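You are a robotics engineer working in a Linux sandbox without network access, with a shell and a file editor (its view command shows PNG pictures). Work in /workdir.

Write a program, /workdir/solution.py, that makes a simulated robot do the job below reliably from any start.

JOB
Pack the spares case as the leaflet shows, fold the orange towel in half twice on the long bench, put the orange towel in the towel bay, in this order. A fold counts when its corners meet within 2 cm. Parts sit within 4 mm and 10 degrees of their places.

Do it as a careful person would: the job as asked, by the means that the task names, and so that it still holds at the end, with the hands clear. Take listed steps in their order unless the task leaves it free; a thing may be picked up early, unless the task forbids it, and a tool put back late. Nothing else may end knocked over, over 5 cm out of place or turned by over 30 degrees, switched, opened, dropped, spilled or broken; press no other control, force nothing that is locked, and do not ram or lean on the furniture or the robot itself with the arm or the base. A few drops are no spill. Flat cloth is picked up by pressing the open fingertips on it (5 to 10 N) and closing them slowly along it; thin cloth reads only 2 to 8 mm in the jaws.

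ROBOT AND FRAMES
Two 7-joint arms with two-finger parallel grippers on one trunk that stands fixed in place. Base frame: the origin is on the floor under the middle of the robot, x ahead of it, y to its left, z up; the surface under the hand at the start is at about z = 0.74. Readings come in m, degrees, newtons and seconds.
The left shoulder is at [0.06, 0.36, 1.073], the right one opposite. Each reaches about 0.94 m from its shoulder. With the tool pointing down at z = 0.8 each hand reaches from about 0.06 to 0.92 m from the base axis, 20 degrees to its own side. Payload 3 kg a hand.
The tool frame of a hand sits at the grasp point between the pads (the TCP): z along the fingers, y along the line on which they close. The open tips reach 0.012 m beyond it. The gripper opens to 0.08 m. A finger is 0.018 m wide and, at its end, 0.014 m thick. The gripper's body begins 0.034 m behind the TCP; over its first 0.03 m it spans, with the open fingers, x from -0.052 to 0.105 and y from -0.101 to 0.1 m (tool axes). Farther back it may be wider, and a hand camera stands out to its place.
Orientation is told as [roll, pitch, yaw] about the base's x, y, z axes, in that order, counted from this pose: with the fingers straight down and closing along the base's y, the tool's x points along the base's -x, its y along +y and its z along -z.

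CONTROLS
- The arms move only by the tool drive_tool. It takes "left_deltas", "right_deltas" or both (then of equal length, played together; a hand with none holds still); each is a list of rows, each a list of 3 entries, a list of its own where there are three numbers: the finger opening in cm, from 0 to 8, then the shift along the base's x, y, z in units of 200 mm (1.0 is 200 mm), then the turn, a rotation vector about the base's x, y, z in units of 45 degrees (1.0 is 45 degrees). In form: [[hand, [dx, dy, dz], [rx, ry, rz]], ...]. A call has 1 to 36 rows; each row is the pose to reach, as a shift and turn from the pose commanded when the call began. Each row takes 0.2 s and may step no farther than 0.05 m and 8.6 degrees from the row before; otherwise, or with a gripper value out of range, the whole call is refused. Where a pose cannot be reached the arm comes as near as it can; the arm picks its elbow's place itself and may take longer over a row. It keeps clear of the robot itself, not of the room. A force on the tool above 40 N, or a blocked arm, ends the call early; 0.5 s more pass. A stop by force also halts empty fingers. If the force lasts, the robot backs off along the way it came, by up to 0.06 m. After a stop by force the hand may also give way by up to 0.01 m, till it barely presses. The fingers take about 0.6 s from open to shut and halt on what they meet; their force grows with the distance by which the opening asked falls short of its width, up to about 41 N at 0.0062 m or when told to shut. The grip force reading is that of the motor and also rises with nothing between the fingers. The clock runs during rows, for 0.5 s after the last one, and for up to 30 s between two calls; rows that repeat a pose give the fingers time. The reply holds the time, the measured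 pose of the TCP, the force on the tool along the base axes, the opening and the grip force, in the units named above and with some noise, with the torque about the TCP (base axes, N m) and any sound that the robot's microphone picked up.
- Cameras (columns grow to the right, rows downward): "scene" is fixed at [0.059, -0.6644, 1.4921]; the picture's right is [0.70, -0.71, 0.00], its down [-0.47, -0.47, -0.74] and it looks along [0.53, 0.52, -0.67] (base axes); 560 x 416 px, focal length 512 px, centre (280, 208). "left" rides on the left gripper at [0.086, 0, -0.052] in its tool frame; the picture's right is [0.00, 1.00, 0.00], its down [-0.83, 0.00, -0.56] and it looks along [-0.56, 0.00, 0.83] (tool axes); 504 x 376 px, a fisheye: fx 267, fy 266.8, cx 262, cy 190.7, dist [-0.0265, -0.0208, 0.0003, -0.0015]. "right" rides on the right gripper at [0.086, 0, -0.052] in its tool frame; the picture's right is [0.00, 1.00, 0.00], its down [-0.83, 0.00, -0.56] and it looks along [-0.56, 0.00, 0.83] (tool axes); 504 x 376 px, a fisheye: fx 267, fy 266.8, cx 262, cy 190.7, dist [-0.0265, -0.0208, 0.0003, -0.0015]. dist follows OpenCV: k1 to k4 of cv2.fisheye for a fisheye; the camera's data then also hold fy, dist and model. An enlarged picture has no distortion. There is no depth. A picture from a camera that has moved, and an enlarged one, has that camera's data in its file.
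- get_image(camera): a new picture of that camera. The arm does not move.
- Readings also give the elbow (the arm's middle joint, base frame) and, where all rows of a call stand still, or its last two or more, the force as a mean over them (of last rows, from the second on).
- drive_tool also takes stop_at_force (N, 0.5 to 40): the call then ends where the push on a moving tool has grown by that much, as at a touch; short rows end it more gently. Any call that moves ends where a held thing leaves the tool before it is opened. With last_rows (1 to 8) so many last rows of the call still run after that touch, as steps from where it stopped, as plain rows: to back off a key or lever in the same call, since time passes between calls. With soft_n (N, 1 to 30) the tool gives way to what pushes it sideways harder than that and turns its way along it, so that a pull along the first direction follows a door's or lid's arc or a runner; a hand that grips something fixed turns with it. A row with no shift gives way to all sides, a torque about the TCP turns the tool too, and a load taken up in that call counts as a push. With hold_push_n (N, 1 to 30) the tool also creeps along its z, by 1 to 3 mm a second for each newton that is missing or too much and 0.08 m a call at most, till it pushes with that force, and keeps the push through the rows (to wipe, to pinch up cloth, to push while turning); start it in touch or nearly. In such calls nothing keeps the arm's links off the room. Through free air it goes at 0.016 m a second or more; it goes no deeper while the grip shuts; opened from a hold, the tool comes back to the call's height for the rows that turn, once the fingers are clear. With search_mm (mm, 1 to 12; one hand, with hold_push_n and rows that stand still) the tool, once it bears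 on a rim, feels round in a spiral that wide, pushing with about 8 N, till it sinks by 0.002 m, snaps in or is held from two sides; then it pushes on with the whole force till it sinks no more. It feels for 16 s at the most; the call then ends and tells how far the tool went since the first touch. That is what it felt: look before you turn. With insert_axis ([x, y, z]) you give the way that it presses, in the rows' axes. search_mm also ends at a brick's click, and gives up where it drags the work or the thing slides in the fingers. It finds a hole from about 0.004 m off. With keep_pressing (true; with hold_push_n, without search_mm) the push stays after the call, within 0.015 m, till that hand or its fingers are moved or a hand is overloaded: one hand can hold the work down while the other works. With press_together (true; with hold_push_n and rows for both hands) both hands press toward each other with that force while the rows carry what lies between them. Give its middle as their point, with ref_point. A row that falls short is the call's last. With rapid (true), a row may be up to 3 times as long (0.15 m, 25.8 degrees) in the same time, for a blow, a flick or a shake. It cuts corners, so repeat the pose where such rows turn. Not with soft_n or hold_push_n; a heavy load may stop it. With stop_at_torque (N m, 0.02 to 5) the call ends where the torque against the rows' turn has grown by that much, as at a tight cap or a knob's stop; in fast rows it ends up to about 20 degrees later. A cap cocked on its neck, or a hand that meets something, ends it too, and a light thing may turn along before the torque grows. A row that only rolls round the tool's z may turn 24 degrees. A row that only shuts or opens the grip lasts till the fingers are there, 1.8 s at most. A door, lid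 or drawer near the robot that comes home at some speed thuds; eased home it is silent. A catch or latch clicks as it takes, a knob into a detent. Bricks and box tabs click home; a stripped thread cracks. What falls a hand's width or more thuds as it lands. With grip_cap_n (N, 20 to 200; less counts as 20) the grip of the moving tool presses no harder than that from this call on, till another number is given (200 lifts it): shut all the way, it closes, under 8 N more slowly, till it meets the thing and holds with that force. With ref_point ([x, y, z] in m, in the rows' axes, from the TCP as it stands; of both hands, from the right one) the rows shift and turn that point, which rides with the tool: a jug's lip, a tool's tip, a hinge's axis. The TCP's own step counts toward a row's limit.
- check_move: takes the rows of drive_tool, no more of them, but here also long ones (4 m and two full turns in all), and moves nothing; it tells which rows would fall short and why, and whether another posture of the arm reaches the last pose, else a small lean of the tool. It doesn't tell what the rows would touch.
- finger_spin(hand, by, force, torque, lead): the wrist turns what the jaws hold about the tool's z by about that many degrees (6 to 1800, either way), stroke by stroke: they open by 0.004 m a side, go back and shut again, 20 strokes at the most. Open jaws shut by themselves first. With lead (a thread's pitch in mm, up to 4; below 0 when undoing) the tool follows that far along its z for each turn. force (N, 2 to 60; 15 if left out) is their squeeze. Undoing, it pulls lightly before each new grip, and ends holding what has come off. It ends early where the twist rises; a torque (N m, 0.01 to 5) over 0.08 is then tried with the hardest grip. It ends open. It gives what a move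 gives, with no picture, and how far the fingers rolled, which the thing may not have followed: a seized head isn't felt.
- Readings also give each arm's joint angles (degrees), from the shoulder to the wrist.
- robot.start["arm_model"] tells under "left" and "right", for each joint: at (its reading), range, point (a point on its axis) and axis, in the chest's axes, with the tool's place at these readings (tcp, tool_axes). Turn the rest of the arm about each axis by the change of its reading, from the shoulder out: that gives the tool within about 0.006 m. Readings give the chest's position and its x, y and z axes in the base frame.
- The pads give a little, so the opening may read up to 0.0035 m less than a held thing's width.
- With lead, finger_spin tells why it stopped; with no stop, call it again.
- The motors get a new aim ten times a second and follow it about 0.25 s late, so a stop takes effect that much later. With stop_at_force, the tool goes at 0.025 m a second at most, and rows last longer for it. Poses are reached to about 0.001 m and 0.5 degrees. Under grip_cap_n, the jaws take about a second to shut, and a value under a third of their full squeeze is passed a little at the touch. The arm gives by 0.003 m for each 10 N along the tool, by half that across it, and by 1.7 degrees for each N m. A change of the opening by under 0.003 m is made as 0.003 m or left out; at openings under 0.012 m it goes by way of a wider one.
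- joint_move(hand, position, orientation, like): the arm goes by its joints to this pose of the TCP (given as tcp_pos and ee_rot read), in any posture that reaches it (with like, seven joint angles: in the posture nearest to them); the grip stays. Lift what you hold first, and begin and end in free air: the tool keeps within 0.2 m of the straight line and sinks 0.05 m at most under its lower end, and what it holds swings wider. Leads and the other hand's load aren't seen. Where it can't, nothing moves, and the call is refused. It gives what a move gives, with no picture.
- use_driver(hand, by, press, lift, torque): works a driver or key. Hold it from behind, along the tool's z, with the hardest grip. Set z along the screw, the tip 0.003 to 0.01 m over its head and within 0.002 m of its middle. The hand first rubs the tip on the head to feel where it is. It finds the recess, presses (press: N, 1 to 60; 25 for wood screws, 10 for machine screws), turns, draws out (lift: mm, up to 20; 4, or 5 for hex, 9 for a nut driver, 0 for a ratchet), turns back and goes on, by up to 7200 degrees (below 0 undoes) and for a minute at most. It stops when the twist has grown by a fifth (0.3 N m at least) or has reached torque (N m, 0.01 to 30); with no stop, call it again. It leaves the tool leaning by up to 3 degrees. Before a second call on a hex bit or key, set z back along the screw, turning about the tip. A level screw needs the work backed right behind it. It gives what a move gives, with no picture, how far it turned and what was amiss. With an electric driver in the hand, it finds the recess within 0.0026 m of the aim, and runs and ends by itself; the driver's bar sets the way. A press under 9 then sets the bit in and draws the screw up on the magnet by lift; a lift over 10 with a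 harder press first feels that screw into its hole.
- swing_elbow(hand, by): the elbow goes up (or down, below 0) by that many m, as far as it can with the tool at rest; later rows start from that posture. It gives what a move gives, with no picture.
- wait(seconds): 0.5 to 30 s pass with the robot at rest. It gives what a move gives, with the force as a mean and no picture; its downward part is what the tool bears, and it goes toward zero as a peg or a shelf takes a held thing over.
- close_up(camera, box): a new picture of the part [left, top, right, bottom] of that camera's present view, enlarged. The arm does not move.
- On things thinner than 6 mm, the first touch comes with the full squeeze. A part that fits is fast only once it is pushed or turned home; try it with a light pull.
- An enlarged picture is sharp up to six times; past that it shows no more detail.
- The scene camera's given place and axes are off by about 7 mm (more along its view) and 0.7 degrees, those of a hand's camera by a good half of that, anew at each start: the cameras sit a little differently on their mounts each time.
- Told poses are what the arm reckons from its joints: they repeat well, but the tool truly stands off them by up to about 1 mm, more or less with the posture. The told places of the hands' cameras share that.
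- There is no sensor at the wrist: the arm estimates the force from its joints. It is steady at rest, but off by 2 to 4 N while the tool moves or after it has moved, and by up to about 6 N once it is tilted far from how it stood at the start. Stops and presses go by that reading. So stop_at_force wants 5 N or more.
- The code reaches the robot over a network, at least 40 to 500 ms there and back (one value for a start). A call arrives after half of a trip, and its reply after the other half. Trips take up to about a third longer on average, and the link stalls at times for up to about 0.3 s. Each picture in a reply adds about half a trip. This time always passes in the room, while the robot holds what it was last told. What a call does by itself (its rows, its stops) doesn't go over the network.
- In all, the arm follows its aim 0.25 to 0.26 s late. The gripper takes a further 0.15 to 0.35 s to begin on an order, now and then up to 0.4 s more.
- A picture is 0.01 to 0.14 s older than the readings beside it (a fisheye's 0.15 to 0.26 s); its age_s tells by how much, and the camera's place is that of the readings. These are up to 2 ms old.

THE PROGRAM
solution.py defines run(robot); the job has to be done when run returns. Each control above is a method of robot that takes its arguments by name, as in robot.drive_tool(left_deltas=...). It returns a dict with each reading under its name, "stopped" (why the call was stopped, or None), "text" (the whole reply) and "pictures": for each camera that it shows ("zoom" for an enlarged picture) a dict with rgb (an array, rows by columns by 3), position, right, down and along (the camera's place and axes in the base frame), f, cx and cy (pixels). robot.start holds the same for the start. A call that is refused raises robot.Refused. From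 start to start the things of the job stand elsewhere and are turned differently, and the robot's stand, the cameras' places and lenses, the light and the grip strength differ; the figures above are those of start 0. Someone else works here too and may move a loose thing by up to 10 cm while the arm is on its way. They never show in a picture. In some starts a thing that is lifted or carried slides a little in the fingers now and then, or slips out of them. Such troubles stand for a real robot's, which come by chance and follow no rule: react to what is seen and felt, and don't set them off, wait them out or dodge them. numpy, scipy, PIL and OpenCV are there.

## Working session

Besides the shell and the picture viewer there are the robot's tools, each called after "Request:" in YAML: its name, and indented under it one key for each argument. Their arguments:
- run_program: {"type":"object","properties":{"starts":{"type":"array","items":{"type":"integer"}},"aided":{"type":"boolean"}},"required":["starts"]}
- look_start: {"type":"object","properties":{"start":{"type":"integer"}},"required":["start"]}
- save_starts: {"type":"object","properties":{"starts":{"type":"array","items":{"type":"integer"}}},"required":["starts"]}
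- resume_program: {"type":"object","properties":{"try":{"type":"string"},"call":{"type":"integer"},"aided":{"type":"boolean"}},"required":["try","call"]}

Start 0 reads:
time_s: 0.0
left_tcp_pos: [0.6757, 0.1616, 1.0535]
left_ee_rot: [0.0, 0.1, -0.1]
left_wrist_force: [0.0, 0.0, 0.0]
left_ft_torque: [0.0, 0.0, 0.0]
left_opening: 0.0799
left_grip_force: 0.0
left_joint angles: [13.1, 18.1, 5.4, 96.9, -1.8, 65.2, 18.9]
left_elbow: [0.2298, 0.313, 1.348]
right_tcp_pos: [0.5169, -0.2093, 1.0403]
right_ee_rot: [-0.2, 0.0, -0.1]
right_wrist_force: [0.0, 0.0, 0.0]
right_ft_torque: [0.0, 0.0, 0.0]
right_opening: 0.0799
right_grip_force: 0.2
right_joint angles: [12.4, -9.3, 5.7, 133.9, 0.9, 55.4, 17.6]
right_elbow: [0.0869, -0.346, 1.398]
chest position: [-0.0003, -0.0001, 1.0731]
chest axes: [[1.0, 0.0, 0.0], [0.0, 1.0, 0.0], [0.0, 0.0, 1.0]]
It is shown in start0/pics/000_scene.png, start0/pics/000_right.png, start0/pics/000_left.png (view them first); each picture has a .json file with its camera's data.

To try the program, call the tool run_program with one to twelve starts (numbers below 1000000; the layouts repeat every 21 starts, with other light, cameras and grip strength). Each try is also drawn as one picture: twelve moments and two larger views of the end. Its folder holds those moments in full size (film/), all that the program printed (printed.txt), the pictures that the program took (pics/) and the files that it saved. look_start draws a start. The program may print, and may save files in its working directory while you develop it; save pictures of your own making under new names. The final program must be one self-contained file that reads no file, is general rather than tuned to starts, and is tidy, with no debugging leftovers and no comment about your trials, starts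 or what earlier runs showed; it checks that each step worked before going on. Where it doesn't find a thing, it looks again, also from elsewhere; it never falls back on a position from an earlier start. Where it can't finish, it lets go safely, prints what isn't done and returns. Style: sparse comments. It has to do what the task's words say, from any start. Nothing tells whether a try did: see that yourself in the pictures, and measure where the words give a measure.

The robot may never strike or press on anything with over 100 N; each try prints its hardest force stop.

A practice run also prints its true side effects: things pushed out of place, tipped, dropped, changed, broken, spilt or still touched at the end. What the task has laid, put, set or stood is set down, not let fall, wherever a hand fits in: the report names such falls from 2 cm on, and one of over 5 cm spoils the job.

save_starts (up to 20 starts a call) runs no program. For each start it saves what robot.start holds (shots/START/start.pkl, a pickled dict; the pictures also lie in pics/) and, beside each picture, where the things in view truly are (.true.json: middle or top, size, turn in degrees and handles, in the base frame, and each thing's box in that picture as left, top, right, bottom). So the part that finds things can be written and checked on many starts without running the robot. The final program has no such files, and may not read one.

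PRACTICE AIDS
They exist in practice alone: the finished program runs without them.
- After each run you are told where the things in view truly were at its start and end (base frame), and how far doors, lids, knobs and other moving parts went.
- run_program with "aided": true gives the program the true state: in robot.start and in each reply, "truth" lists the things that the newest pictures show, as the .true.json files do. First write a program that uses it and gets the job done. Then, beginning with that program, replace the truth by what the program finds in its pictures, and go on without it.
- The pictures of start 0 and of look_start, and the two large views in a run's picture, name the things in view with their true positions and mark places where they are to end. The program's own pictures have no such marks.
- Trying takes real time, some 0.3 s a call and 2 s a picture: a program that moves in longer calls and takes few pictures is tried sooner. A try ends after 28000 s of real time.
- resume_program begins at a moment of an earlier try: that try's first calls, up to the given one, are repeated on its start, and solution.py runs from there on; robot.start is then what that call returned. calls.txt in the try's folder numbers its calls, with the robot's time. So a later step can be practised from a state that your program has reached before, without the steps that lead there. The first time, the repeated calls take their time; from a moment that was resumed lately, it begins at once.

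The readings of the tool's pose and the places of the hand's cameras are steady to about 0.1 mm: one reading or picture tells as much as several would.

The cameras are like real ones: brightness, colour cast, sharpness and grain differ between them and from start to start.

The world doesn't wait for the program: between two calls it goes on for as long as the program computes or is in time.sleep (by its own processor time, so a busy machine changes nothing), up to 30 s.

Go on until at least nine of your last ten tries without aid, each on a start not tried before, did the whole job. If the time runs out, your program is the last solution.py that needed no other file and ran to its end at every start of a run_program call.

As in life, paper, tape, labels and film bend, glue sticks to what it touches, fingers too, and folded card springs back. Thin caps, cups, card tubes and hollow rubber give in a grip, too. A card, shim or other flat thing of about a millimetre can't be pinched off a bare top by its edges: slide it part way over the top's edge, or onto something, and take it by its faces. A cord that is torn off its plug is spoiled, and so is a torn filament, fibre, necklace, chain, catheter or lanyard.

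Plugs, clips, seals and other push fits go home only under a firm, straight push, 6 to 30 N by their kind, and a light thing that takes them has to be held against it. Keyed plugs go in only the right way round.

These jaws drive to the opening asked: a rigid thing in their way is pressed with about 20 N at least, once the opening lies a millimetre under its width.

```bash
cd /workdir; ls -laR . | head -50; cat start0/pics/*.json; nproc; free -g; python3 -c "import cv2, scipy, numpy, sys; print(cv2.__version__, scipy.__version__, numpy.__version__, sys.version)"; pip list 2>/dev/null
```

```text
.:
total 16
drwxr-xr-x  4 agent agent 4096 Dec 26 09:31 .
drwxr-xr-x 22 root  root  4096 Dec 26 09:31 ..
drwxr-xr-x  2 agent agent 4096 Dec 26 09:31 pics
drwxr-xr-x  3 agent agent 4096 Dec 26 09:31 start0

./pics:
total 8
drwxr-xr-x 2 agent agent 4096 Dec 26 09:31 .
drwxr-xr-x 4 agent agent 4096 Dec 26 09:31 ..

./start0:
total 12
drwxr-xr-x 3 agent agent 4096 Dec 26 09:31 .
drwxr-xr-x 4 agent agent 4096 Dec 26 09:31 ..
drwxr-xr-x 2 agent agent 4096 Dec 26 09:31 pics

./start0/pics:
total 988
drwxr-xr-x 2 agent agent   4096 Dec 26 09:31 .
drwxr-xr-x 3 agent agent   4096 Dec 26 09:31 ..
-rw-r--r-- 1 agent agent    274 Jan  1  1970 000_left.json
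-rw-r--r-- 1 agent agent 302381 Jan  1  1970 000_left.png
-rw-r--r-- 1 agent agent    274 Jan  1  1970 000_right.json
-rw-r--r-- 1 agent agent 319271 Jan  1  1970 000_right.png
-rw-r--r-- 1 agent agent    195 Jan  1  1970 000_scene.json
-rw-r--r-- 1 agent agent 368390 Jan  1  1970 000_scene.png
{"position": [0.5893, 0.1626, 1.1059], "right": [0.0033, 1.0, -0.0012], "down": [0.8287, -0.002, 0.5597], "along": [0.5597, -0.0029, -0.8287], "f": 267.0, "cx": 262.0, "cy": 190.7, "fy": 266.8, "dist": [-0.0265, -0.0208, 0.0003, -0.0015], "model": "fisheye", "age_s": 0.243}{"position": [0.4299, -0.2087, 1.0918], "right": [0.0023, 1.0, -0.004], "down": [0.8275, 0.0004, 0.5614], "along": [0.5614, -0.0045, -0.8275], "f": 267.0, "cx": 262.0, "cy": 190.7, "fy": 266.8, "dist": [-0.0265, -0.0208, 0.0003, -0.0015], "model": "fisheye", "age_s": 0.173}{"position": [0.059, -0.6644, 1.4921], "right": [0.7025, -0.7117, 0.0], "down": [-0.475, -0.4688, -0.7447], "along": [0.53, 0.5231, -0.6674], "f": 511.6, "cx": 280.0, "cy": 208.0, "age_s": 0.059}2
               total        used        free      shared  buff/cache   available
Mem:               3           0           3           0           0           3
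Swap:              0           0           0
4.12.0 1.16.1 2.3.5 3.13.15 (main, Aug  5 2026, 12:25:43) [GCC 15.3.0]
```

View /workdir/start0/pics/000_scene.png

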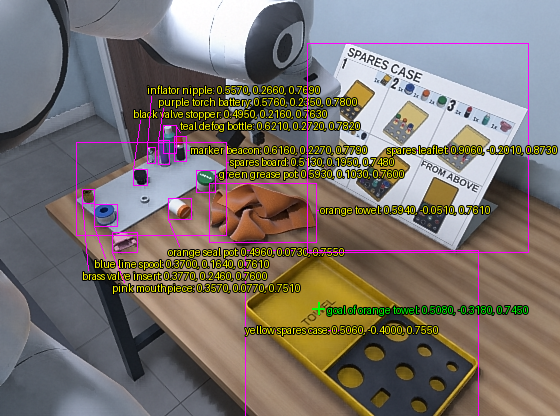

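View /workdir/start0/pics/000_right.png

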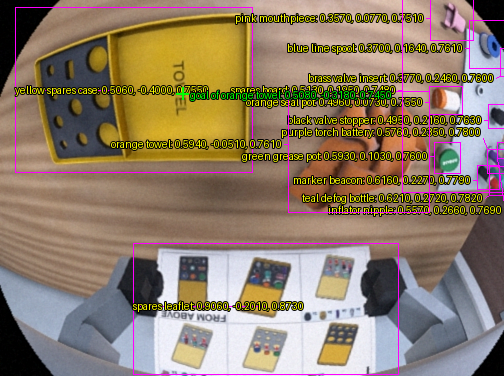

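View /workdir/start0/pics/000_left.png

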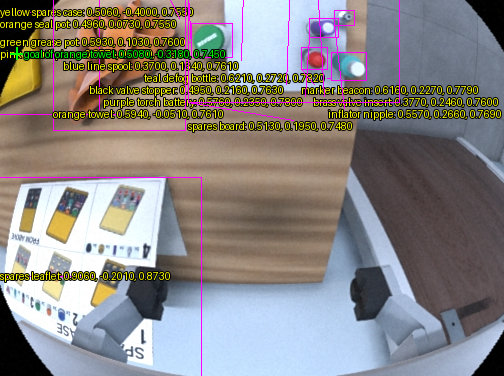

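Request:
save_starts:
  starts: [0,1,2,3,4,5,6,7,8,9,10,11,12,13,14,15,16,17,18,19]

```text
shots/0: start.pkl, pics/000_scene.true.json, pics/000_right.true.json, pics/000_left.true.json
shots/1: start.pkl, pics/000_scene.true.json, pics/000_right.true.json, pics/000_left.true.json
shots/2: start.pkl, pics/000_scene.true.json, pics/000_right.true.json, pics/000_left.true.json
shots/3: start.pkl, pics/000_scene.true.json, pics/000_right.true.json, pics/000_left.true.json
shots/4: start.pkl, pics/000_scene.true.json, pics/000_right.true.json, pics/000_left.true.json
shots/5: start.pkl, pics/000_scene.true.json, pics/000_right.true.json, pics/000_left.true.json
shots/6: start.pkl, pics/000_scene.true.json, pics/000_right.true.json, pics/000_left.true.json
shots/7: start.pkl, pics/000_scene.true.json, pics/000_right.true.json, pics/000_left.true.json
shots/8: start.pkl, pics/000_scene.true.json, pics/000_right.true.json, pics/000_left.true.json
shots/9: start.pkl, pics/000_scene.true.json, pics/000_right.true.json, pics/000_left.true.json
shots/10: start.pkl, pics/000_scene.true.json, pics/000_right.true.json, pics/000_left.true.json
shots/11: start.pkl, pics/000_scene.true.json, pics/000_right.true.json, pics/000_left.true.json
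shots/12: start.pkl, pics/000_scene.true.json, pics/000_right.true.json, pics/000_left.true.json
shots/13: start.pkl, pics/000_scene.true.json, pics/000_right.true.json, pics/000_left.true.json
shots/14: start.pkl, pics/000_scene.true.json, pics/000_right.true.json, pics/000_left.true.json
shots/15: start.pkl, pics/000_scene.true.json, pics/000_right.true.json, pics/000_left.true.json
shots/16: start.pkl, pics/000_scene.true.json, pics/000_right.true.json, pics/000_left.true.json
shots/17: start.pkl, pics/000_scene.true.json, pics/000_right.true.json, pics/000_left.true.json
shots/18: start.pkl, pics/000_scene.true.json, pics/000_right.true.json, pics/000_left.true.json
shots/19: start.pkl, pics/000_scene.true.json, pics/000_right.true.json, pics/000_left.true.json
```

Request:
save_starts:
  starts: [20,21,22,23,42]

```text
shots/20: start.pkl, pics/000_scene.true.json, pics/000_right.true.json, pics/000_left.true.json
shots/21: start.pkl, pics/000_scene.true.json, pics/000_right.true.json, pics/000_left.true.json
shots/22: start.pkl, pics/000_scene.true.json, pics/000_right.true.json, pics/000_left.true.json
shots/23: start.pkl, pics/000_scene.true.json, pics/000_right.true.json, pics/000_left.true.json
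shots/42: start.pkl, pics/000_scene.true.json, pics/000_right.true.json, pics/000_left.true.json
```

```bash
cd /workdir; ls shots/0 shots/0/pics; cat shots/0/pics/000_scene.true.json; python3 -c "
import pickle
d=pickle.load(open('shots/0/start.pkl','rb'))
for k,v in d.items():
    if k=='pictures':
        for c,p in v.items(): print(c,{a:(b.shape if a=='rgb' else b) for a,b in p.items()})
    else: print(k,repr(v))
"
```

```text
shots/0:
pics
start.pkl

shots/0/pics:
000_left.json
000_left.png
000_left.true.json
000_right.json
000_right.png
000_right.true.json
000_scene.json
000_scene.png
000_scene.true.json
{"time_s": 0.0, "things": [{"name": "yellow spares case", "centre": [0.506, -0.4, 0.755], "size": [0.196, 0.352, 0.03], "yaw": -1.0, "tilt": 0, "foot_top_z": [0.74, 0.77], "box": [245, 250, 478, 416]}, {"name": "green grease pot", "centre": [0.593, 0.103, 0.76], "size": [0.039, 0.039, 0.032], "yaw": -63.0, "tilt": 16, "foot_top_z": [0.738, 0.783], "box": [196, 170, 215, 192]}, {"name": "orange seal pot", "centre": [0.496, 0.073, 0.755], "size": [0.031, 0.031, 0.04], "yaw": -178.0, "tilt": 90, "foot_top_z": [0.735, 0.776], "box": [168, 198, 191, 219]}, {"name": "blue line spool", "centre": [0.37, 0.164, 0.761], "size": [0.041, 0.041, 0.026], "yaw": -5.0, "tilt": 0, "foot_top_z": [0.748, 0.774], "box": [94, 204, 117, 226]}, {"name": "teal defog bottle", "centre": [0.621, 0.272, 0.782], "size": [0.027, 0.027, 0.069], "yaw": 169.0, "tilt": 0, "foot_top_z": [0.748, 0.817], "box": [163, 125, 176, 153]}, {"name": "marker beacon", "centre": [0.616, 0.227, 0.779], "size": [0.022, 0.022, 0.062], "yaw": -56.0, "tilt": 0, "foot_top_z": [0.748, 0.81], "box": [174, 136, 186, 161]}, {"name": "black valve stopper", "centre": [0.495, 0.216, 0.763], "size": [0.029, 0.029, 0.03],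 "yaw": 56.0, "tilt": 0, "foot_top_z": [0.748, 0.778], "box": [133, 169, 147, 185]}, {"name": "brass valve insert", "centre": [0.377, 0.246, 0.76], "size": [0.022, 0.022, 0.024], "yaw": 164.0, "tilt": 0, "foot_top_z": [0.748, 0.772], "box": [82, 189, 94, 203]}, {"name": "pink mouthpiece", "centre": [0.357, 0.077, 0.751], "size": [0.049, 0.023, 0.039], "yaw": -14.0, "tilt": 84, "foot_top_z": [0.737, 0.764], "box": [112, 232, 137, 252]}, {"name": "purple torch battery", "centre": [0.576, 0.235, 0.78], "size": [0.018, 0.018, 0.065], "yaw": -88.0, "tilt": 0, "foot_top_z": [0.748, 0.813], "box": [158, 140, 169, 164]}, {"name": "inflator nipple", "centre": [0.557, 0.266, 0.769], "size": [0.016, 0.016, 0.043], "yaw": 177.0, "tilt": 0, "foot_top_z": [0.748, 0.791], "box": [147, 147, 155, 163]}, {"name": "orange towel", "centre": [0.594, -0.051, 0.761], "corners": [[0.516, -0.09, 0.758], [0.673, -0.165, 0.743], [0.685, -0.13, 0.776], [0.569, 0.047, 0.752]], "top_z": 0.815, "own_corners": [[0.564, -0.093, 0.743], [0.515, -0.004, 0.743], [0.549, 0.007, 0.78], [0.673, -0.165, 0.743]], "lies_open": 0.29, "box": [209, 183, 316, 242]}, {"name": "long bench", "top": [0.699, -0.64, 0.74], "size": [1.88, 0.778], "yaw": -90.0}, {"name": "towel bay", "top": [0.508, -0.318, 0.745], "size": [0.186, 0.178], "yaw": -1.0}, {"name": "spares board", "centre": [0.513, 0.195, 0.748], "size": [0.16, 0.31, 0.016], "yaw": -88.0, "tilt": 0, "foot_top_z": [0.74, 0.756], "box": [76, 142, 226, 235]}, {"name": "spares leaflet", "centre": [0.906, -0.201, 0.873], "size": [0.42, 0.193, 0.265], "yaw": -89.0, "tilt": 0, "foot_top_z": [0.74, 1.005], "box": [307, 43, 528, 252]}]}stopped None
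text 'time_s: 0.0\nleft_tcp_pos: [0.6757, 0.1616, 1.0535]\nleft_ee_rot: [0.0, 0.1, -0.1]\nleft_wrist_force: [0.0, 0.0, 0.0]\nleft_ft_torque: [0.0, 0.0, 0.0]\nleft_opening: 0.0799\nleft_grip_force: 0.0\nleft_joint angles: [13.1, 18.1, 5.4, 96.9, -1.8, 65.2, 18.9]\nleft_elbow: [0.2298, 0.313, 1.348]\nright_tcp_pos: [0.5169, -0.2093, 1.0403]\nright_ee_rot: [-0.2, 0.0, -0.1]\nright_wrist_force: [0.0, 0.0, 0.0]\nright_ft_torque: [0.0, 0.0, 0.0]\nright_opening: 0.0799\nright_grip_force: 0.2\nright_joint angles: [12.4, -9.3, 5.7, 133.9, 0.9, 55.4, 17.6]\nright_elbow: [0.0869, -0.346, 1.398]\nchest position: [-0.0003, -0.0001, 1.0731]\nchest axes: [[1.0, 0.0, 0.0], [0.0, 1.0, 0.0], [0.0, 0.0, 1.0]]'
time_s 0.0
left_tcp_pos [0.6757, 0.1616, 1.0535]
left_ee_rot [0.0, 0.1, -0.1]
left_wrist_force [0.0, 0.0, 0.0]
left_ft_torque [0.0, 0.0, 0.0]
left_opening 0.0799
left_grip_force 0.0
left_joint angles [13.1, 18.1, 5.4, 96.9, -1.8, 65.2, 18.9]
left_elbow [0.2298, 0.313, 1.348]
right_tcp_pos [0.5169, -0.2093, 1.0403]
right_ee_rot [-0.2, 0.0, -0.1]
right_wrist_force [0.0, 0.0, 0.0]
right_ft_torque [0.0, 0.0, 0.0]
right_opening 0.0799
right_grip_force 0.2
right_joint angles [12.4, -9.3, 5.7, 133.9, 0.9, 55.4, 17.6]
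right_elbow [0.0869, -0.346, 1.398]
chest position [-0.0003, -0.0001, 1.0731]
chest axes [[1.0, 0.0, 0.0], [0.0, 1.0, 0.0], [0.0, 0.0, 1.0]]
scene {'position': array([ 0.059 , -0.6644,  1.4921]), 'right': array([ 0.7025, -0.7117,  0.    ]), 'down': array([-0.475 , -0.4688, -0.7447]), 'along': array([ 0.53  ,  0.5231, -0.6674]), 'f': 511.6, 'cx': 280.0, 'cy': 208.0, 'age_s': 0.059, 'rgb': (416, 560, 3)}
right {'position': array([ 0.4299, -0.2087,  1.0918]), 'right': array([ 0.0023,  1.    , -0.004 ]), 'down': array([8.275e-01, 4.000e-04, 5.614e-01]), 'along': array([ 0.5614, -0.0045, -0.8275]), 'f': 267.0, 'cx': 262.0, 'cy': 190.7, 'fy': 266.8, 'dist': array([-0.0265, -0.0208,  0.0003, -0.0015]), 'model': 'fisheye', 'age_s': 0.173, 'rgb': (376, 504, 3)}
left {'position': array([0.5893, 0.1626, 1.1059]), 'right': array([ 0.0033,  1.    , -0.0012]), 'down': array([ 0.8287, -0.002 ,  0.5597]), 'along': array([ 0.5597, -0.0029, -0.8287]), 'f': 267.0, 'cx': 262.0, 'cy': 190.7, 'fy': 266.8, 'dist': array([-0.0265, -0.0208,  0.0003, -0.0015]), 'model': 'fisheye', 'age_s': 0.243, 'rgb': (376, 504, 3)}
arm_model {'left': {'at': [13.06, 18.13, 5.44, 96.91, -1.78, 65.16, 18.88], 'range': [[-164.0, 164.0], [-99.0, 99.0], [-164.0, 164.0], [6.0, 174.0], [-164.0, 164.0], [-33.0, 179.0], [-209.0, 119.0]], 'point': [[0.06, 0.36, 0.0], [0.06, 0.36, 0.0], [0.1558, 0.3378, 0.3003], [0.2301, 0.3125, 0.2748], [0.593, 0.1903, 0.1875], [0.593, 0.1903, 0.1875], [0.6759, 0.1616, 0.0803]], 'axis': [[0.0, 0.0, -1.0], [0.226, 0.9741, 0.0], [-0.3031, 0.0703, -0.9504], [0.3127, 0.9494, -0.0295], [-0.8572, 0.2954, 0.4219], [0.3253, 0.9456, -0.0013], [0.0024, 0.0005, 1.0]], 'slides': [False, False, False, False, False, False, False], 'tcp': [0.6757, 0.1616, -0.0197], 'tool_axes': [[-1.0, 0.0017, 0.0024],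 [0.0017, 1.0, -0.0005], [-0.0024, -0.0005, -1.0]]}, 'right': {'at': [12.45, -9.3, 5.73, 133.92, 0.92, 55.42, 17.64], 'range': [[-164.0, 164.0], [-99.0, 99.0], [-164.0, 164.0], [6.0, 174.0], [-164.0, 164.0], [-33.0, 179.0], [-209.0, 119.0]], 'point': [[0.06, -0.36, 0.0], [0.06, -0.36, 0.0], [0.0101, -0.371, 0.3118], [0.0874, -0.3455, 0.3251], [0.433, -0.2351, 0.1746], [0.433, -0.2351, 0.1746], [0.5168, -0.2088, 0.0675]], 'axis': [[0.0, 0.0, 1.0], [-0.2156, 0.9765, 0.0], [-0.1579, -0.0349, 0.9868], [-0.3108, 0.9503, -0.0162], [0.7846, 0.2469, -0.5687], [-0.3021, 0.9533, -0.0029], [-0.0004, -0.0032, -1.0]], 'slides': [False, False, False, False, False, False, False], 'tcp': [0.5168, -0.2091, -0.0325], 'tool_axes': [[-1.0, 0.0009, 0.0004], [0.0009, 1.0, -0.0032], [-0.0004, -0.0032, -1.0]]}}
```

```bash
cd /workdir; mkdir -p tmp; cat > mont.py <<'E'
import sys, cv2, numpy as np
def mont(files, out, cols=3, scale=1.0, labels=None):
    ims=[cv2.imread(f) if isinstance(f,str) else f for f in files]
    h=max(i.shape[0] for i in ims); w=max(i.shape[1] for i in ims)
    rows=(len(ims)+cols-1)//cols
    M=np.zeros((rows*h,cols*w,3),np.uint8)
    for k,i in enumerate(ims):
        i=i.copy()
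        if labels: cv2.putText(i,str(labels[k]),(3,15),0,0.5,(0,255,255),1)
        M[k//cols*h:k//cols*h+i.shape[0],k%cols*w:k%cols*w+i.shape[1]]=i
    if scale!=1: M=cv2.resize(M,None,fx=scale,fy=scale,interpolation=cv2.INTER_AREA if scale<1 else cv2.INTER_CUBIC)
    cv2.imwrite(out,M)
if __name__=='__main__':
    mont(sys.argv[4:],sys.argv[1],int(sys.argv[2]),float(sys.argv[3]),[f.split('/')[-1] for f in sys.argv[4:]])
E
python3 -c "
from mont import *
mont([f'shots/{i}/pics/000_scene.png' for i in range(12)],'tmp/a.png',3,1,range(12))
mont([f'shots/{i}/pics/000_scene.png' for i in range(12,24)],'tmp/b.png',3,1,range(12,24))
"
python3 -c "
import json
for s in list(range(24))+[42]:
    T={}
    for c in ['scene','left','right']:
        for t in json.load(open(f'shots/{s}/pics/000_{c}.true.json'))['things']: T[t['name']]=t
    print('---',s)
    if s in (1,2,3,21):
      for n,t in T.items():
        print('  ',n,t.get('centre',t.get('top')),t.get('size'),t.get('yaw'),t.get('tilt'),t.get('lies_open'))
    else: print(len(T), [(n.split()[-1],t['tilt']) for n,t in T.items() if t.get('tilt',0)>2], T['orange towel']['lies_open'] if 'orange towel' in T else None)
"
```

```text
--- 0
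16 [('pot', 16), ('pot', 90), ('mouthpiece', 84)] 0.29
--- 1
   yellow spares case [0.591, -0.452, 0.755] [0.196, 0.352, 0.03] -88.0 0 None
   green grease pot [0.566, 0.153, 0.764] [0.039, 0.039, 0.032] -1.0 0 None
   orange seal pot [0.564, 0.021, 0.755] [0.031, 0.031, 0.04] -2.0 90 None
   blue line spool [0.392, 0.113, 0.759] [0.041, 0.041, 0.026] -48.0 19 None
   teal defog bottle [0.751, 0.107, 0.754] [0.027, 0.027, 0.069] -92.0 90 None
   marker beacon [0.425, 0.216, 0.779] [0.022, 0.022, 0.062] -69.0 0 None
   black valve stopper [0.691, 0.033, 0.754] [0.029, 0.029, 0.03] -153.0 77 None
   brass valve insert [0.678, 0.244, 0.751] [0.022, 0.022, 0.024] 164.0 90 None
   pink mouthpiece [0.554, 0.218, 0.767] [0.049, 0.023, 0.039] 84.0 0 None
   purple torch battery [0.697, 0.151, 0.78] [0.018, 0.018, 0.065] -88.0 0 None
   inflator nipple [0.545, 0.107, 0.769] [0.016, 0.016, 0.043] -176.0 0 None
   orange towel [0.641, -0.125, 0.761] None None None 0.37
   long bench [0.749, -0.69, 0.74] [1.88, 0.778] -90.0 None None
   towel bay [0.673, -0.449, 0.745] [0.186, 0.178] -88.0 None None
   spares board [0.555, 0.14, 0.748] [0.16, 0.31, 0.016] -90.0 0 None
--- 2
   yellow spares case [0.625, -0.552, 0.755] [0.196, 0.352, 0.03] -77.0 0 None
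   green grease pot [0.637, -0.003, 0.761] [0.039, 0.039, 0.032] -96.0 18 None
   orange seal pot [0.484, 0.12, 0.768] [0.031, 0.031, 0.04] -47.0 0 None
   blue line spool [0.442, 0.053, 0.761] [0.041, 0.041, 0.026] -91.0 0 None
   teal defog bottle [0.745, 0.115, 0.754] [0.027, 0.027, 0.069] 89.0 90 None
   marker beacon [0.36, 0.027, 0.751] [0.022, 0.022, 0.062] -87.0 90 None
   black valve stopper [0.604, 0.164, 0.763] [0.029, 0.029, 0.03] 3.0 0 None
   brass valve insert [0.411, 0.196, 0.751] [0.022, 0.022, 0.024] -4.0 90 None
   pink mouthpiece [0.645, 0.091, 0.767] [0.049, 0.023, 0.039] -4.0 0 None
   purple torch battery [0.484, 0.011, 0.78] [0.018, 0.018, 0.065] -95.0 0 None
   inflator nipple [0.596, 0.074, 0.769] [0.016, 0.016, 0.043] 119.0 0 None
   orange towel [0.619, -0.187, 0.765] None None None 0.26
   long bench [0.749, -0.74, 0.74] [1.88, 0.778] -90.0 None None
   towel bay [0.705, -0.533, 0.745] [0.186, 0.178] -77.0 None None
   spares board [0.552, 0.09, 0.748] [0.16, 0.31, 0.016] -91.0 0 None
--- 3
   yellow spares case [0.531, -0.296, 0.755] [0.196, 0.352, 0.03] -146.0 0 None
   green grease pot [0.382, 0.378, 0.761] [0.039, 0.039, 0.032] -71.0 19 None
   orange seal pot [0.437, 0.354, 0.768] [0.031, 0.031, 0.04] -172.0 0 None
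   blue line spool [0.354, 0.274, 0.758] [0.041, 0.041, 0.026] -50.0 17 None
   teal defog bottle [0.451, 0.223, 0.782] [0.027, 0.027, 0.069] 98.0 0 None
   marker beacon [0.622, 0.22, 0.779] [0.022, 0.022, 0.062] 87.0 0 None
   black valve stopper [0.531, 0.256, 0.763] [0.029, 0.029, 0.03] -31.0 0 None
   brass valve insert [0.513, 0.186, 0.751] [0.022, 0.022, 0.024] 1.0 90 None
   pink mouthpiece [0.665, 0.401, 0.751] [0.049, 0.023, 0.039] 7.0 84 None
   purple torch battery [0.483, 0.296, 0.78] [0.018, 0.018, 0.065] -64.0 0 None
   inflator nipple [0.568, 0.365, 0.769] [0.016, 0.016, 0.043] -99.0 0 None
   orange towel [0.613, 0.007, 0.762] None None None 0.28
   long bench [0.699, -0.54, 0.74] [1.88, 0.778] -90.0 None None
   towel bay [0.577, -0.365, 0.745] [0.186, 0.178] -146.0 None None
   spares board [0.52, 0.286, 0.748] [0.16, 0.31, 0.016] -90.0 0 None
   spares leaflet [0.947, -0.01, 0.873] [0.42, 0.193, 0.265] -86.0 0 None
--- 4
16 [('stopper', 180)] 0.27
--- 5
16 [('insert', 90), ('battery', 90)] 0.27
--- 6
15 [('mouthpiece', 84)] 0.37
--- 7
15 [('pot', 17)] 0.41
--- 8
15 [('pot', 17)] 0.38
--- 9
15 [('spool', 16), ('mouthpiece', 84), ('nipple', 90)] 0.29
--- 10
15 [('pot', 90), ('spool', 20), ('bottle', 90), ('mouthpiece', 84), ('battery', 90)] 0.44
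--- 11
15 [('beacon', 90), ('insert', 90)] 0.29
--- 12
15 [('pot', 16), ('spool', 21), ('beacon', 90), ('battery', 90), ('nipple', 90)] 0.26
--- 13
16 [('stopper', 77), ('nipple', 90)] 0.38
--- 14
16 [('pot', 17), ('stopper', 90)] 0.39
--- 15
16 [('pot', 16), ('pot', 90)] 0.27
--- 16
16 [('pot', 16), ('beacon', 90), ('stopper', 90), ('insert', 90)] 0.27
--- 17
15 [('insert', 90), ('battery', 90)] 0.28
--- 18
16 [('pot', 17), ('insert', 90)] 0.36
--- 19
15 [('insert', 90), ('nipple', 90)] 0.41
--- 20
16 [('pot', 90), ('stopper', 180)] 0.36
--- 21
   yellow spares case [0.507, -0.4, 0.755] [0.196, 0.352, 0.03] -1.0 0 None
   green grease pot [0.593, 0.103, 0.76] [0.039, 0.039, 0.032] -63.0 16 None
   orange seal pot [0.496, 0.073, 0.755] [0.031, 0.031, 0.04] -178.0 90 None
   blue line spool [0.37, 0.164, 0.761] [0.041, 0.041, 0.026] -5.0 0 None
   teal defog bottle [0.621, 0.272, 0.782] [0.027, 0.027, 0.069] 170.0 0 None
   marker beacon [0.616, 0.227, 0.779] [0.022, 0.022, 0.062] -56.0 0 None
   black valve stopper [0.495, 0.216, 0.763] [0.029, 0.029, 0.03] 56.0 0 None
   brass valve insert [0.377, 0.246, 0.76] [0.022, 0.022, 0.024] 164.0 0 None
   pink mouthpiece [0.357, 0.077, 0.751] [0.049, 0.023, 0.039] -14.0 84 None
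   purple torch battery [0.576, 0.236, 0.78] [0.018, 0.018, 0.065] -88.0 0 None
   inflator nipple [0.557, 0.266, 0.769] [0.016, 0.016, 0.043] 177.0 0 None
   orange towel [0.594, -0.05, 0.761] None None None 0.29
   long bench [0.699, -0.64, 0.74] [1.88, 0.778] -90.0 None None
   towel bay [0.508, -0.318, 0.745] [0.186, 0.178] -1.0 None None
   spares board [0.513, 0.196, 0.748] [0.16, 0.31, 0.016] -88.0 0 None
   spares leaflet [0.906, -0.201, 0.873] [0.42, 0.193, 0.265] -89.0 0 None
--- 22
15 [('pot', 90), ('spool', 19), ('bottle', 90), ('stopper', 77), ('insert', 90)] 0.37
--- 23
15 [('pot', 18), ('bottle', 90), ('beacon', 90), ('insert', 90)] 0.26
--- 42
15 [('pot', 16), ('pot', 90), ('mouthpiece', 84)] 0.29
```

View /workdir/tmp/a.png

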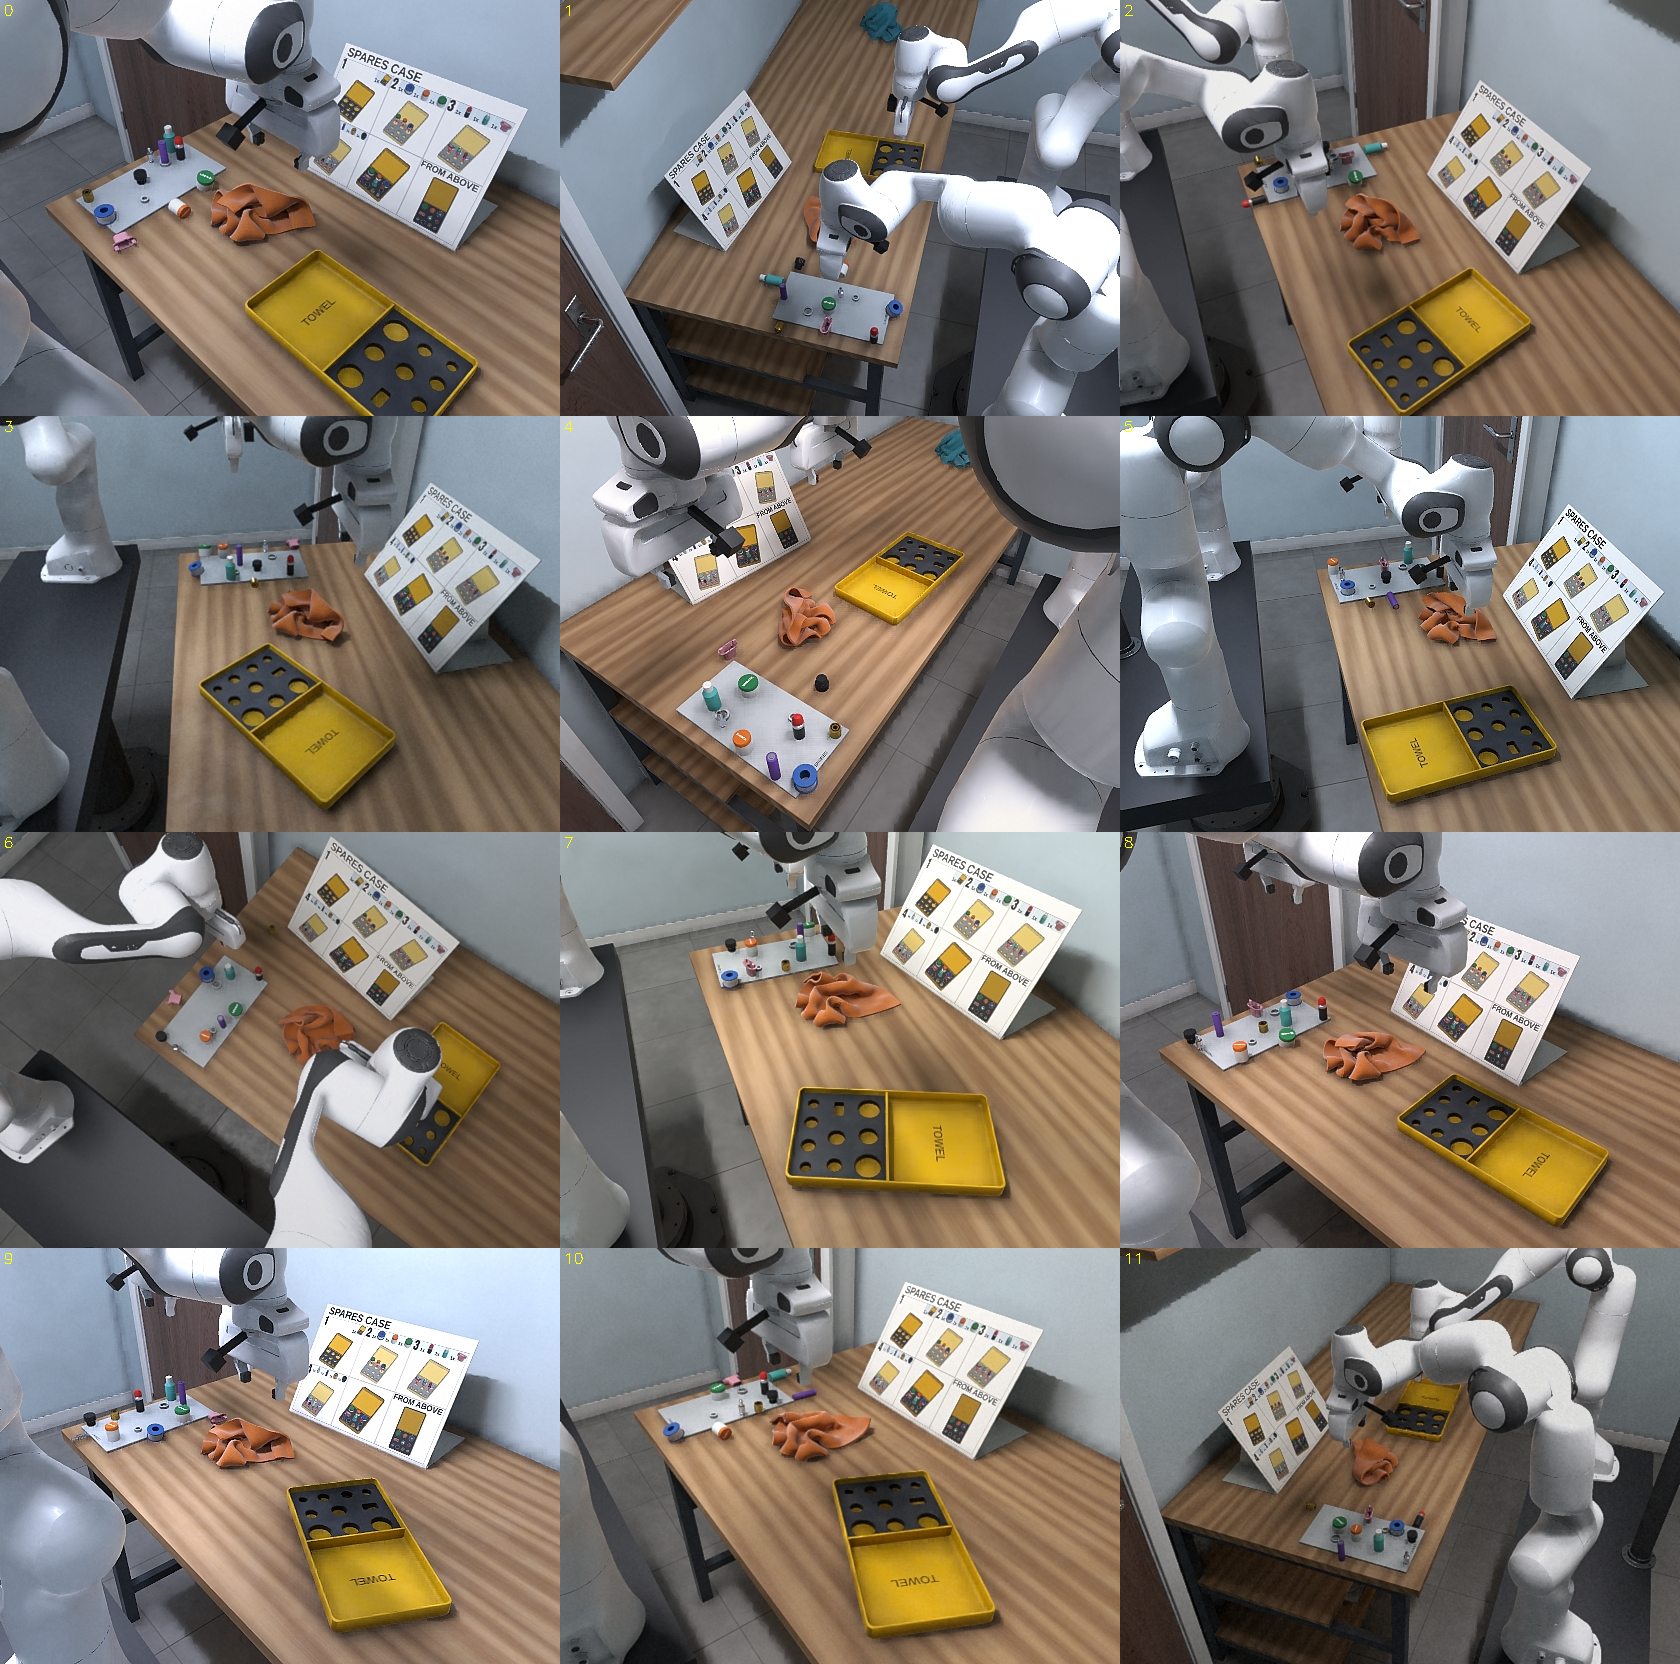

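View /workdir/tmp/b.png

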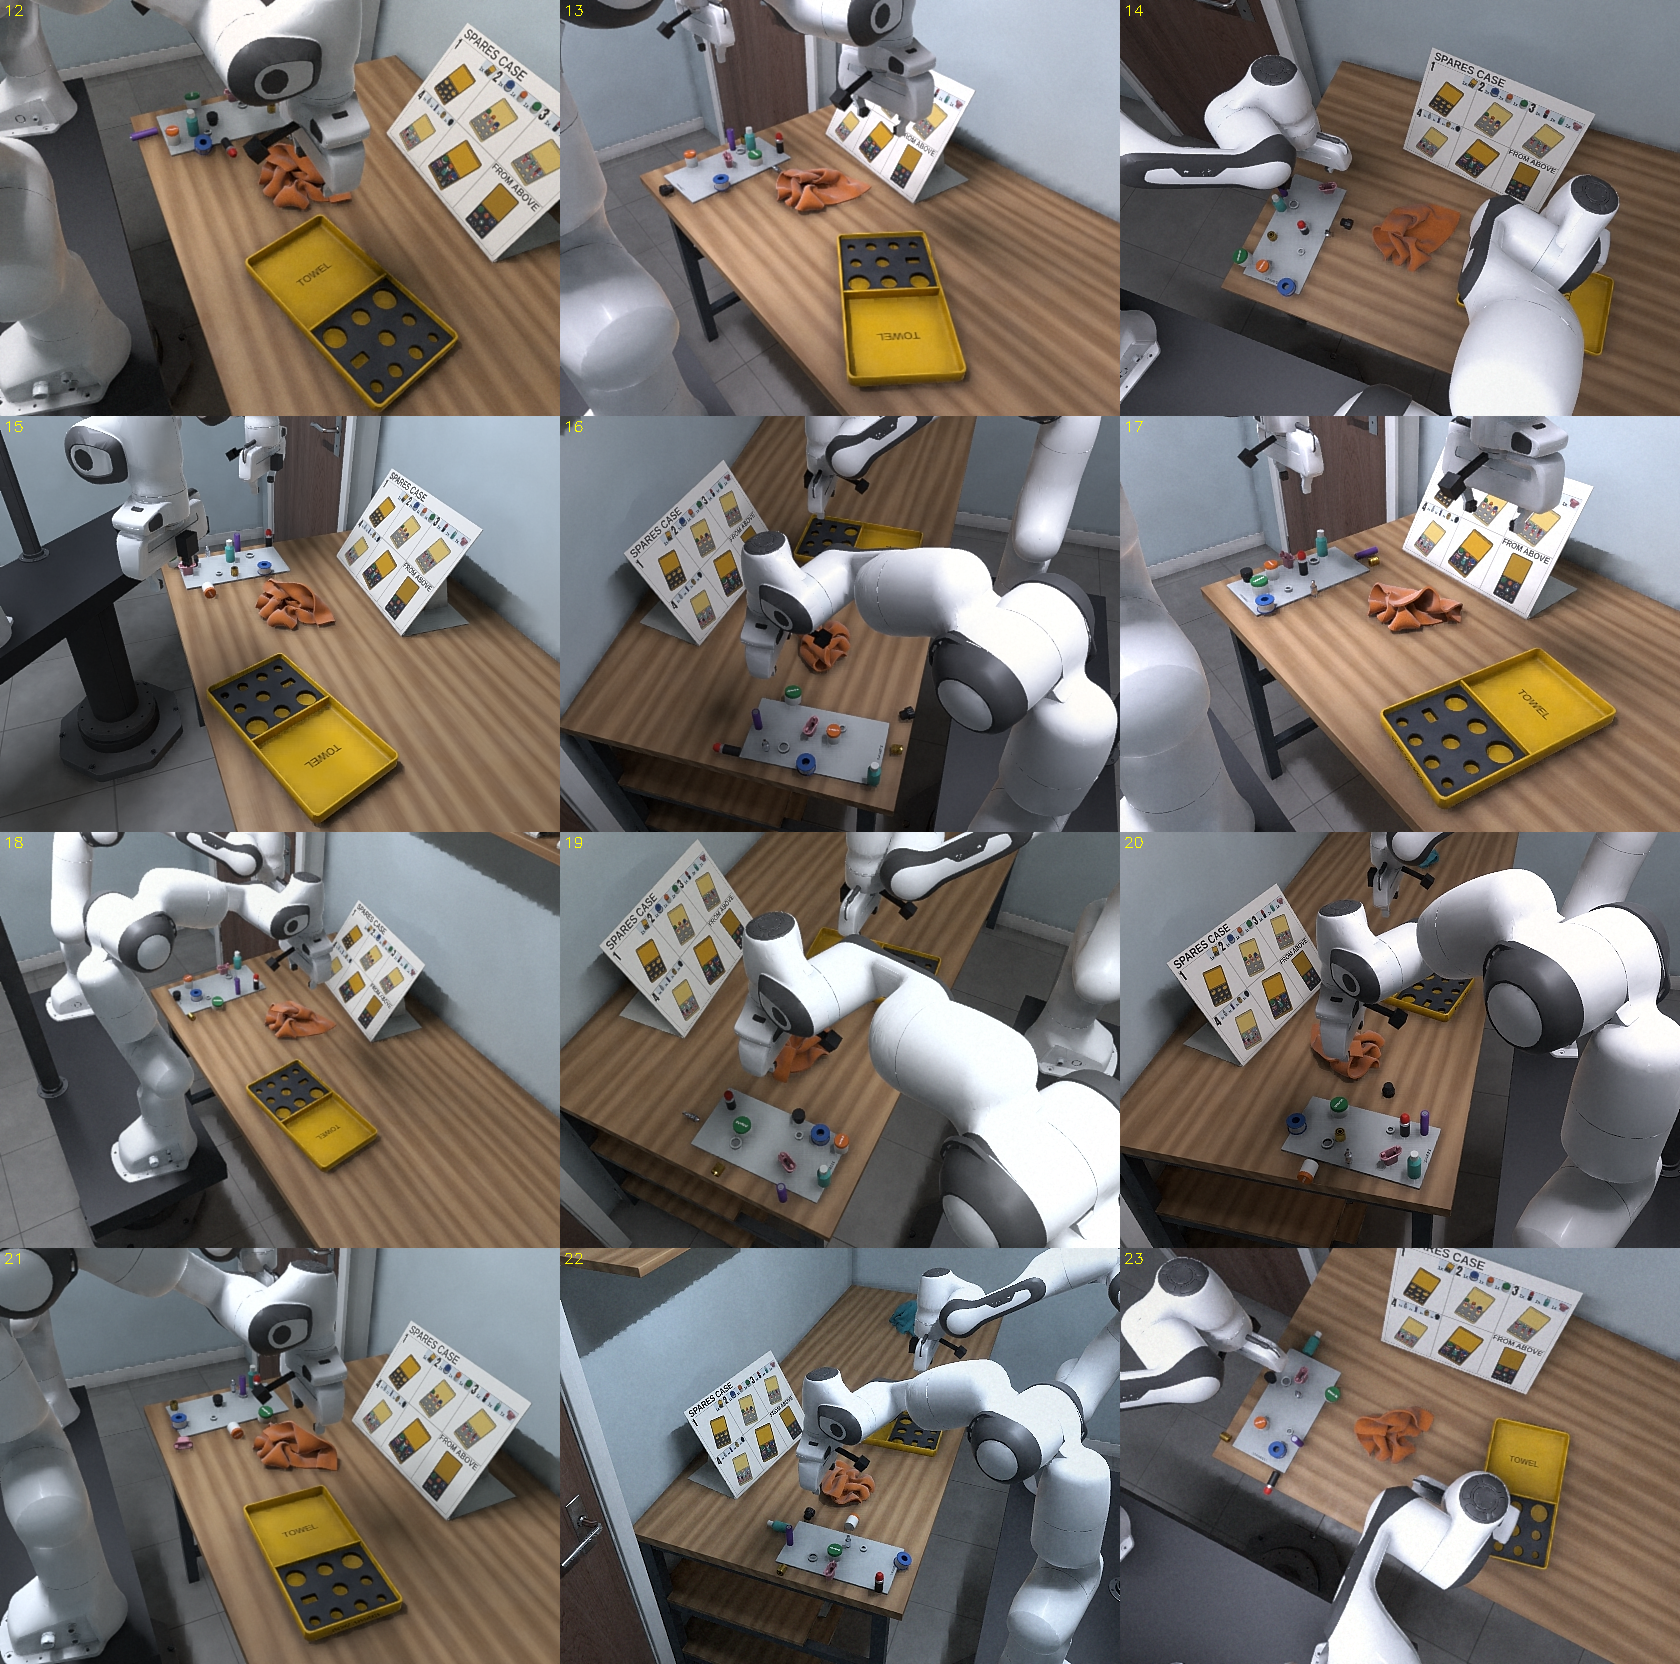

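```bash
cd /workdir
cat > solution.py <<'E'
import numpy as np, cv2, os, pickle, sys
from scipy.spatial.transform import Rotation as Rot
R0=np.diag([-1.,1,-1])
def rmat(e): return Rot.from_euler('xyz',e,degrees=True).as_matrix()@R0
def run(robot):
    print(os.getcwd(), os.listdir('.'), os.path.exists('/workdir/mont.py'), os.cpu_count(), dir(robot))
    st=[robot.start]
    def move(h,p,e,g=8):
        s=st[0]; p0=np.array(s[h+'_tcp_pos']); Ra=rmat(s[h+'_ee_rot'])
        d=np.array(p)-p0; rv=Rot.from_matrix(rmat(e)@Ra.T).as_rotvec(degrees=True)
        n=int(max(np.linalg.norm(d)/0.045,np.linalg.norm(rv)/8,1))+1
        rows=[[g,list(d*k/n/0.2),list(rv*k/n/45)] for k in range(1,n+1)]
        r=robot.drive_tool(**{h+'_deltas':rows}); st[0]=r
        print(r['text'], r.keys(), r['pictures'].keys())
        return r
    print(robot.start.get('truth'))
    move('left',[0.45,0.35,1.05],[0,0,0])
    move('right',[0.70,-0.2,1.02],[0,-25,0])
    r=robot.get_image(camera='right'); print(r['text'], r.keys())
    for b in ([110,20,400,230],[110,20,260,130],[250,20,400,130],[110,120,260,230],[250,120,400,230]):
        r=robot.close_up(camera='right',box=b)
        print({k:(v.shape if k=='rgb' else v) for k,v in r['pictures']['zoom'].items()})
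    move('right',[0.52,-0.4,1.0],[0,34,0])
    r=robot.get_image(camera='right')
    r=robot.close_up(camera='right',box=[100,70,420,310])
    move('left',[0.5,0.19,1.0],[0,34,0])
    r=robot.get_image(camera='left')
    r=robot.close_up(camera='left',box=[100,70,420,310])
E
```

```text
(no output)
```

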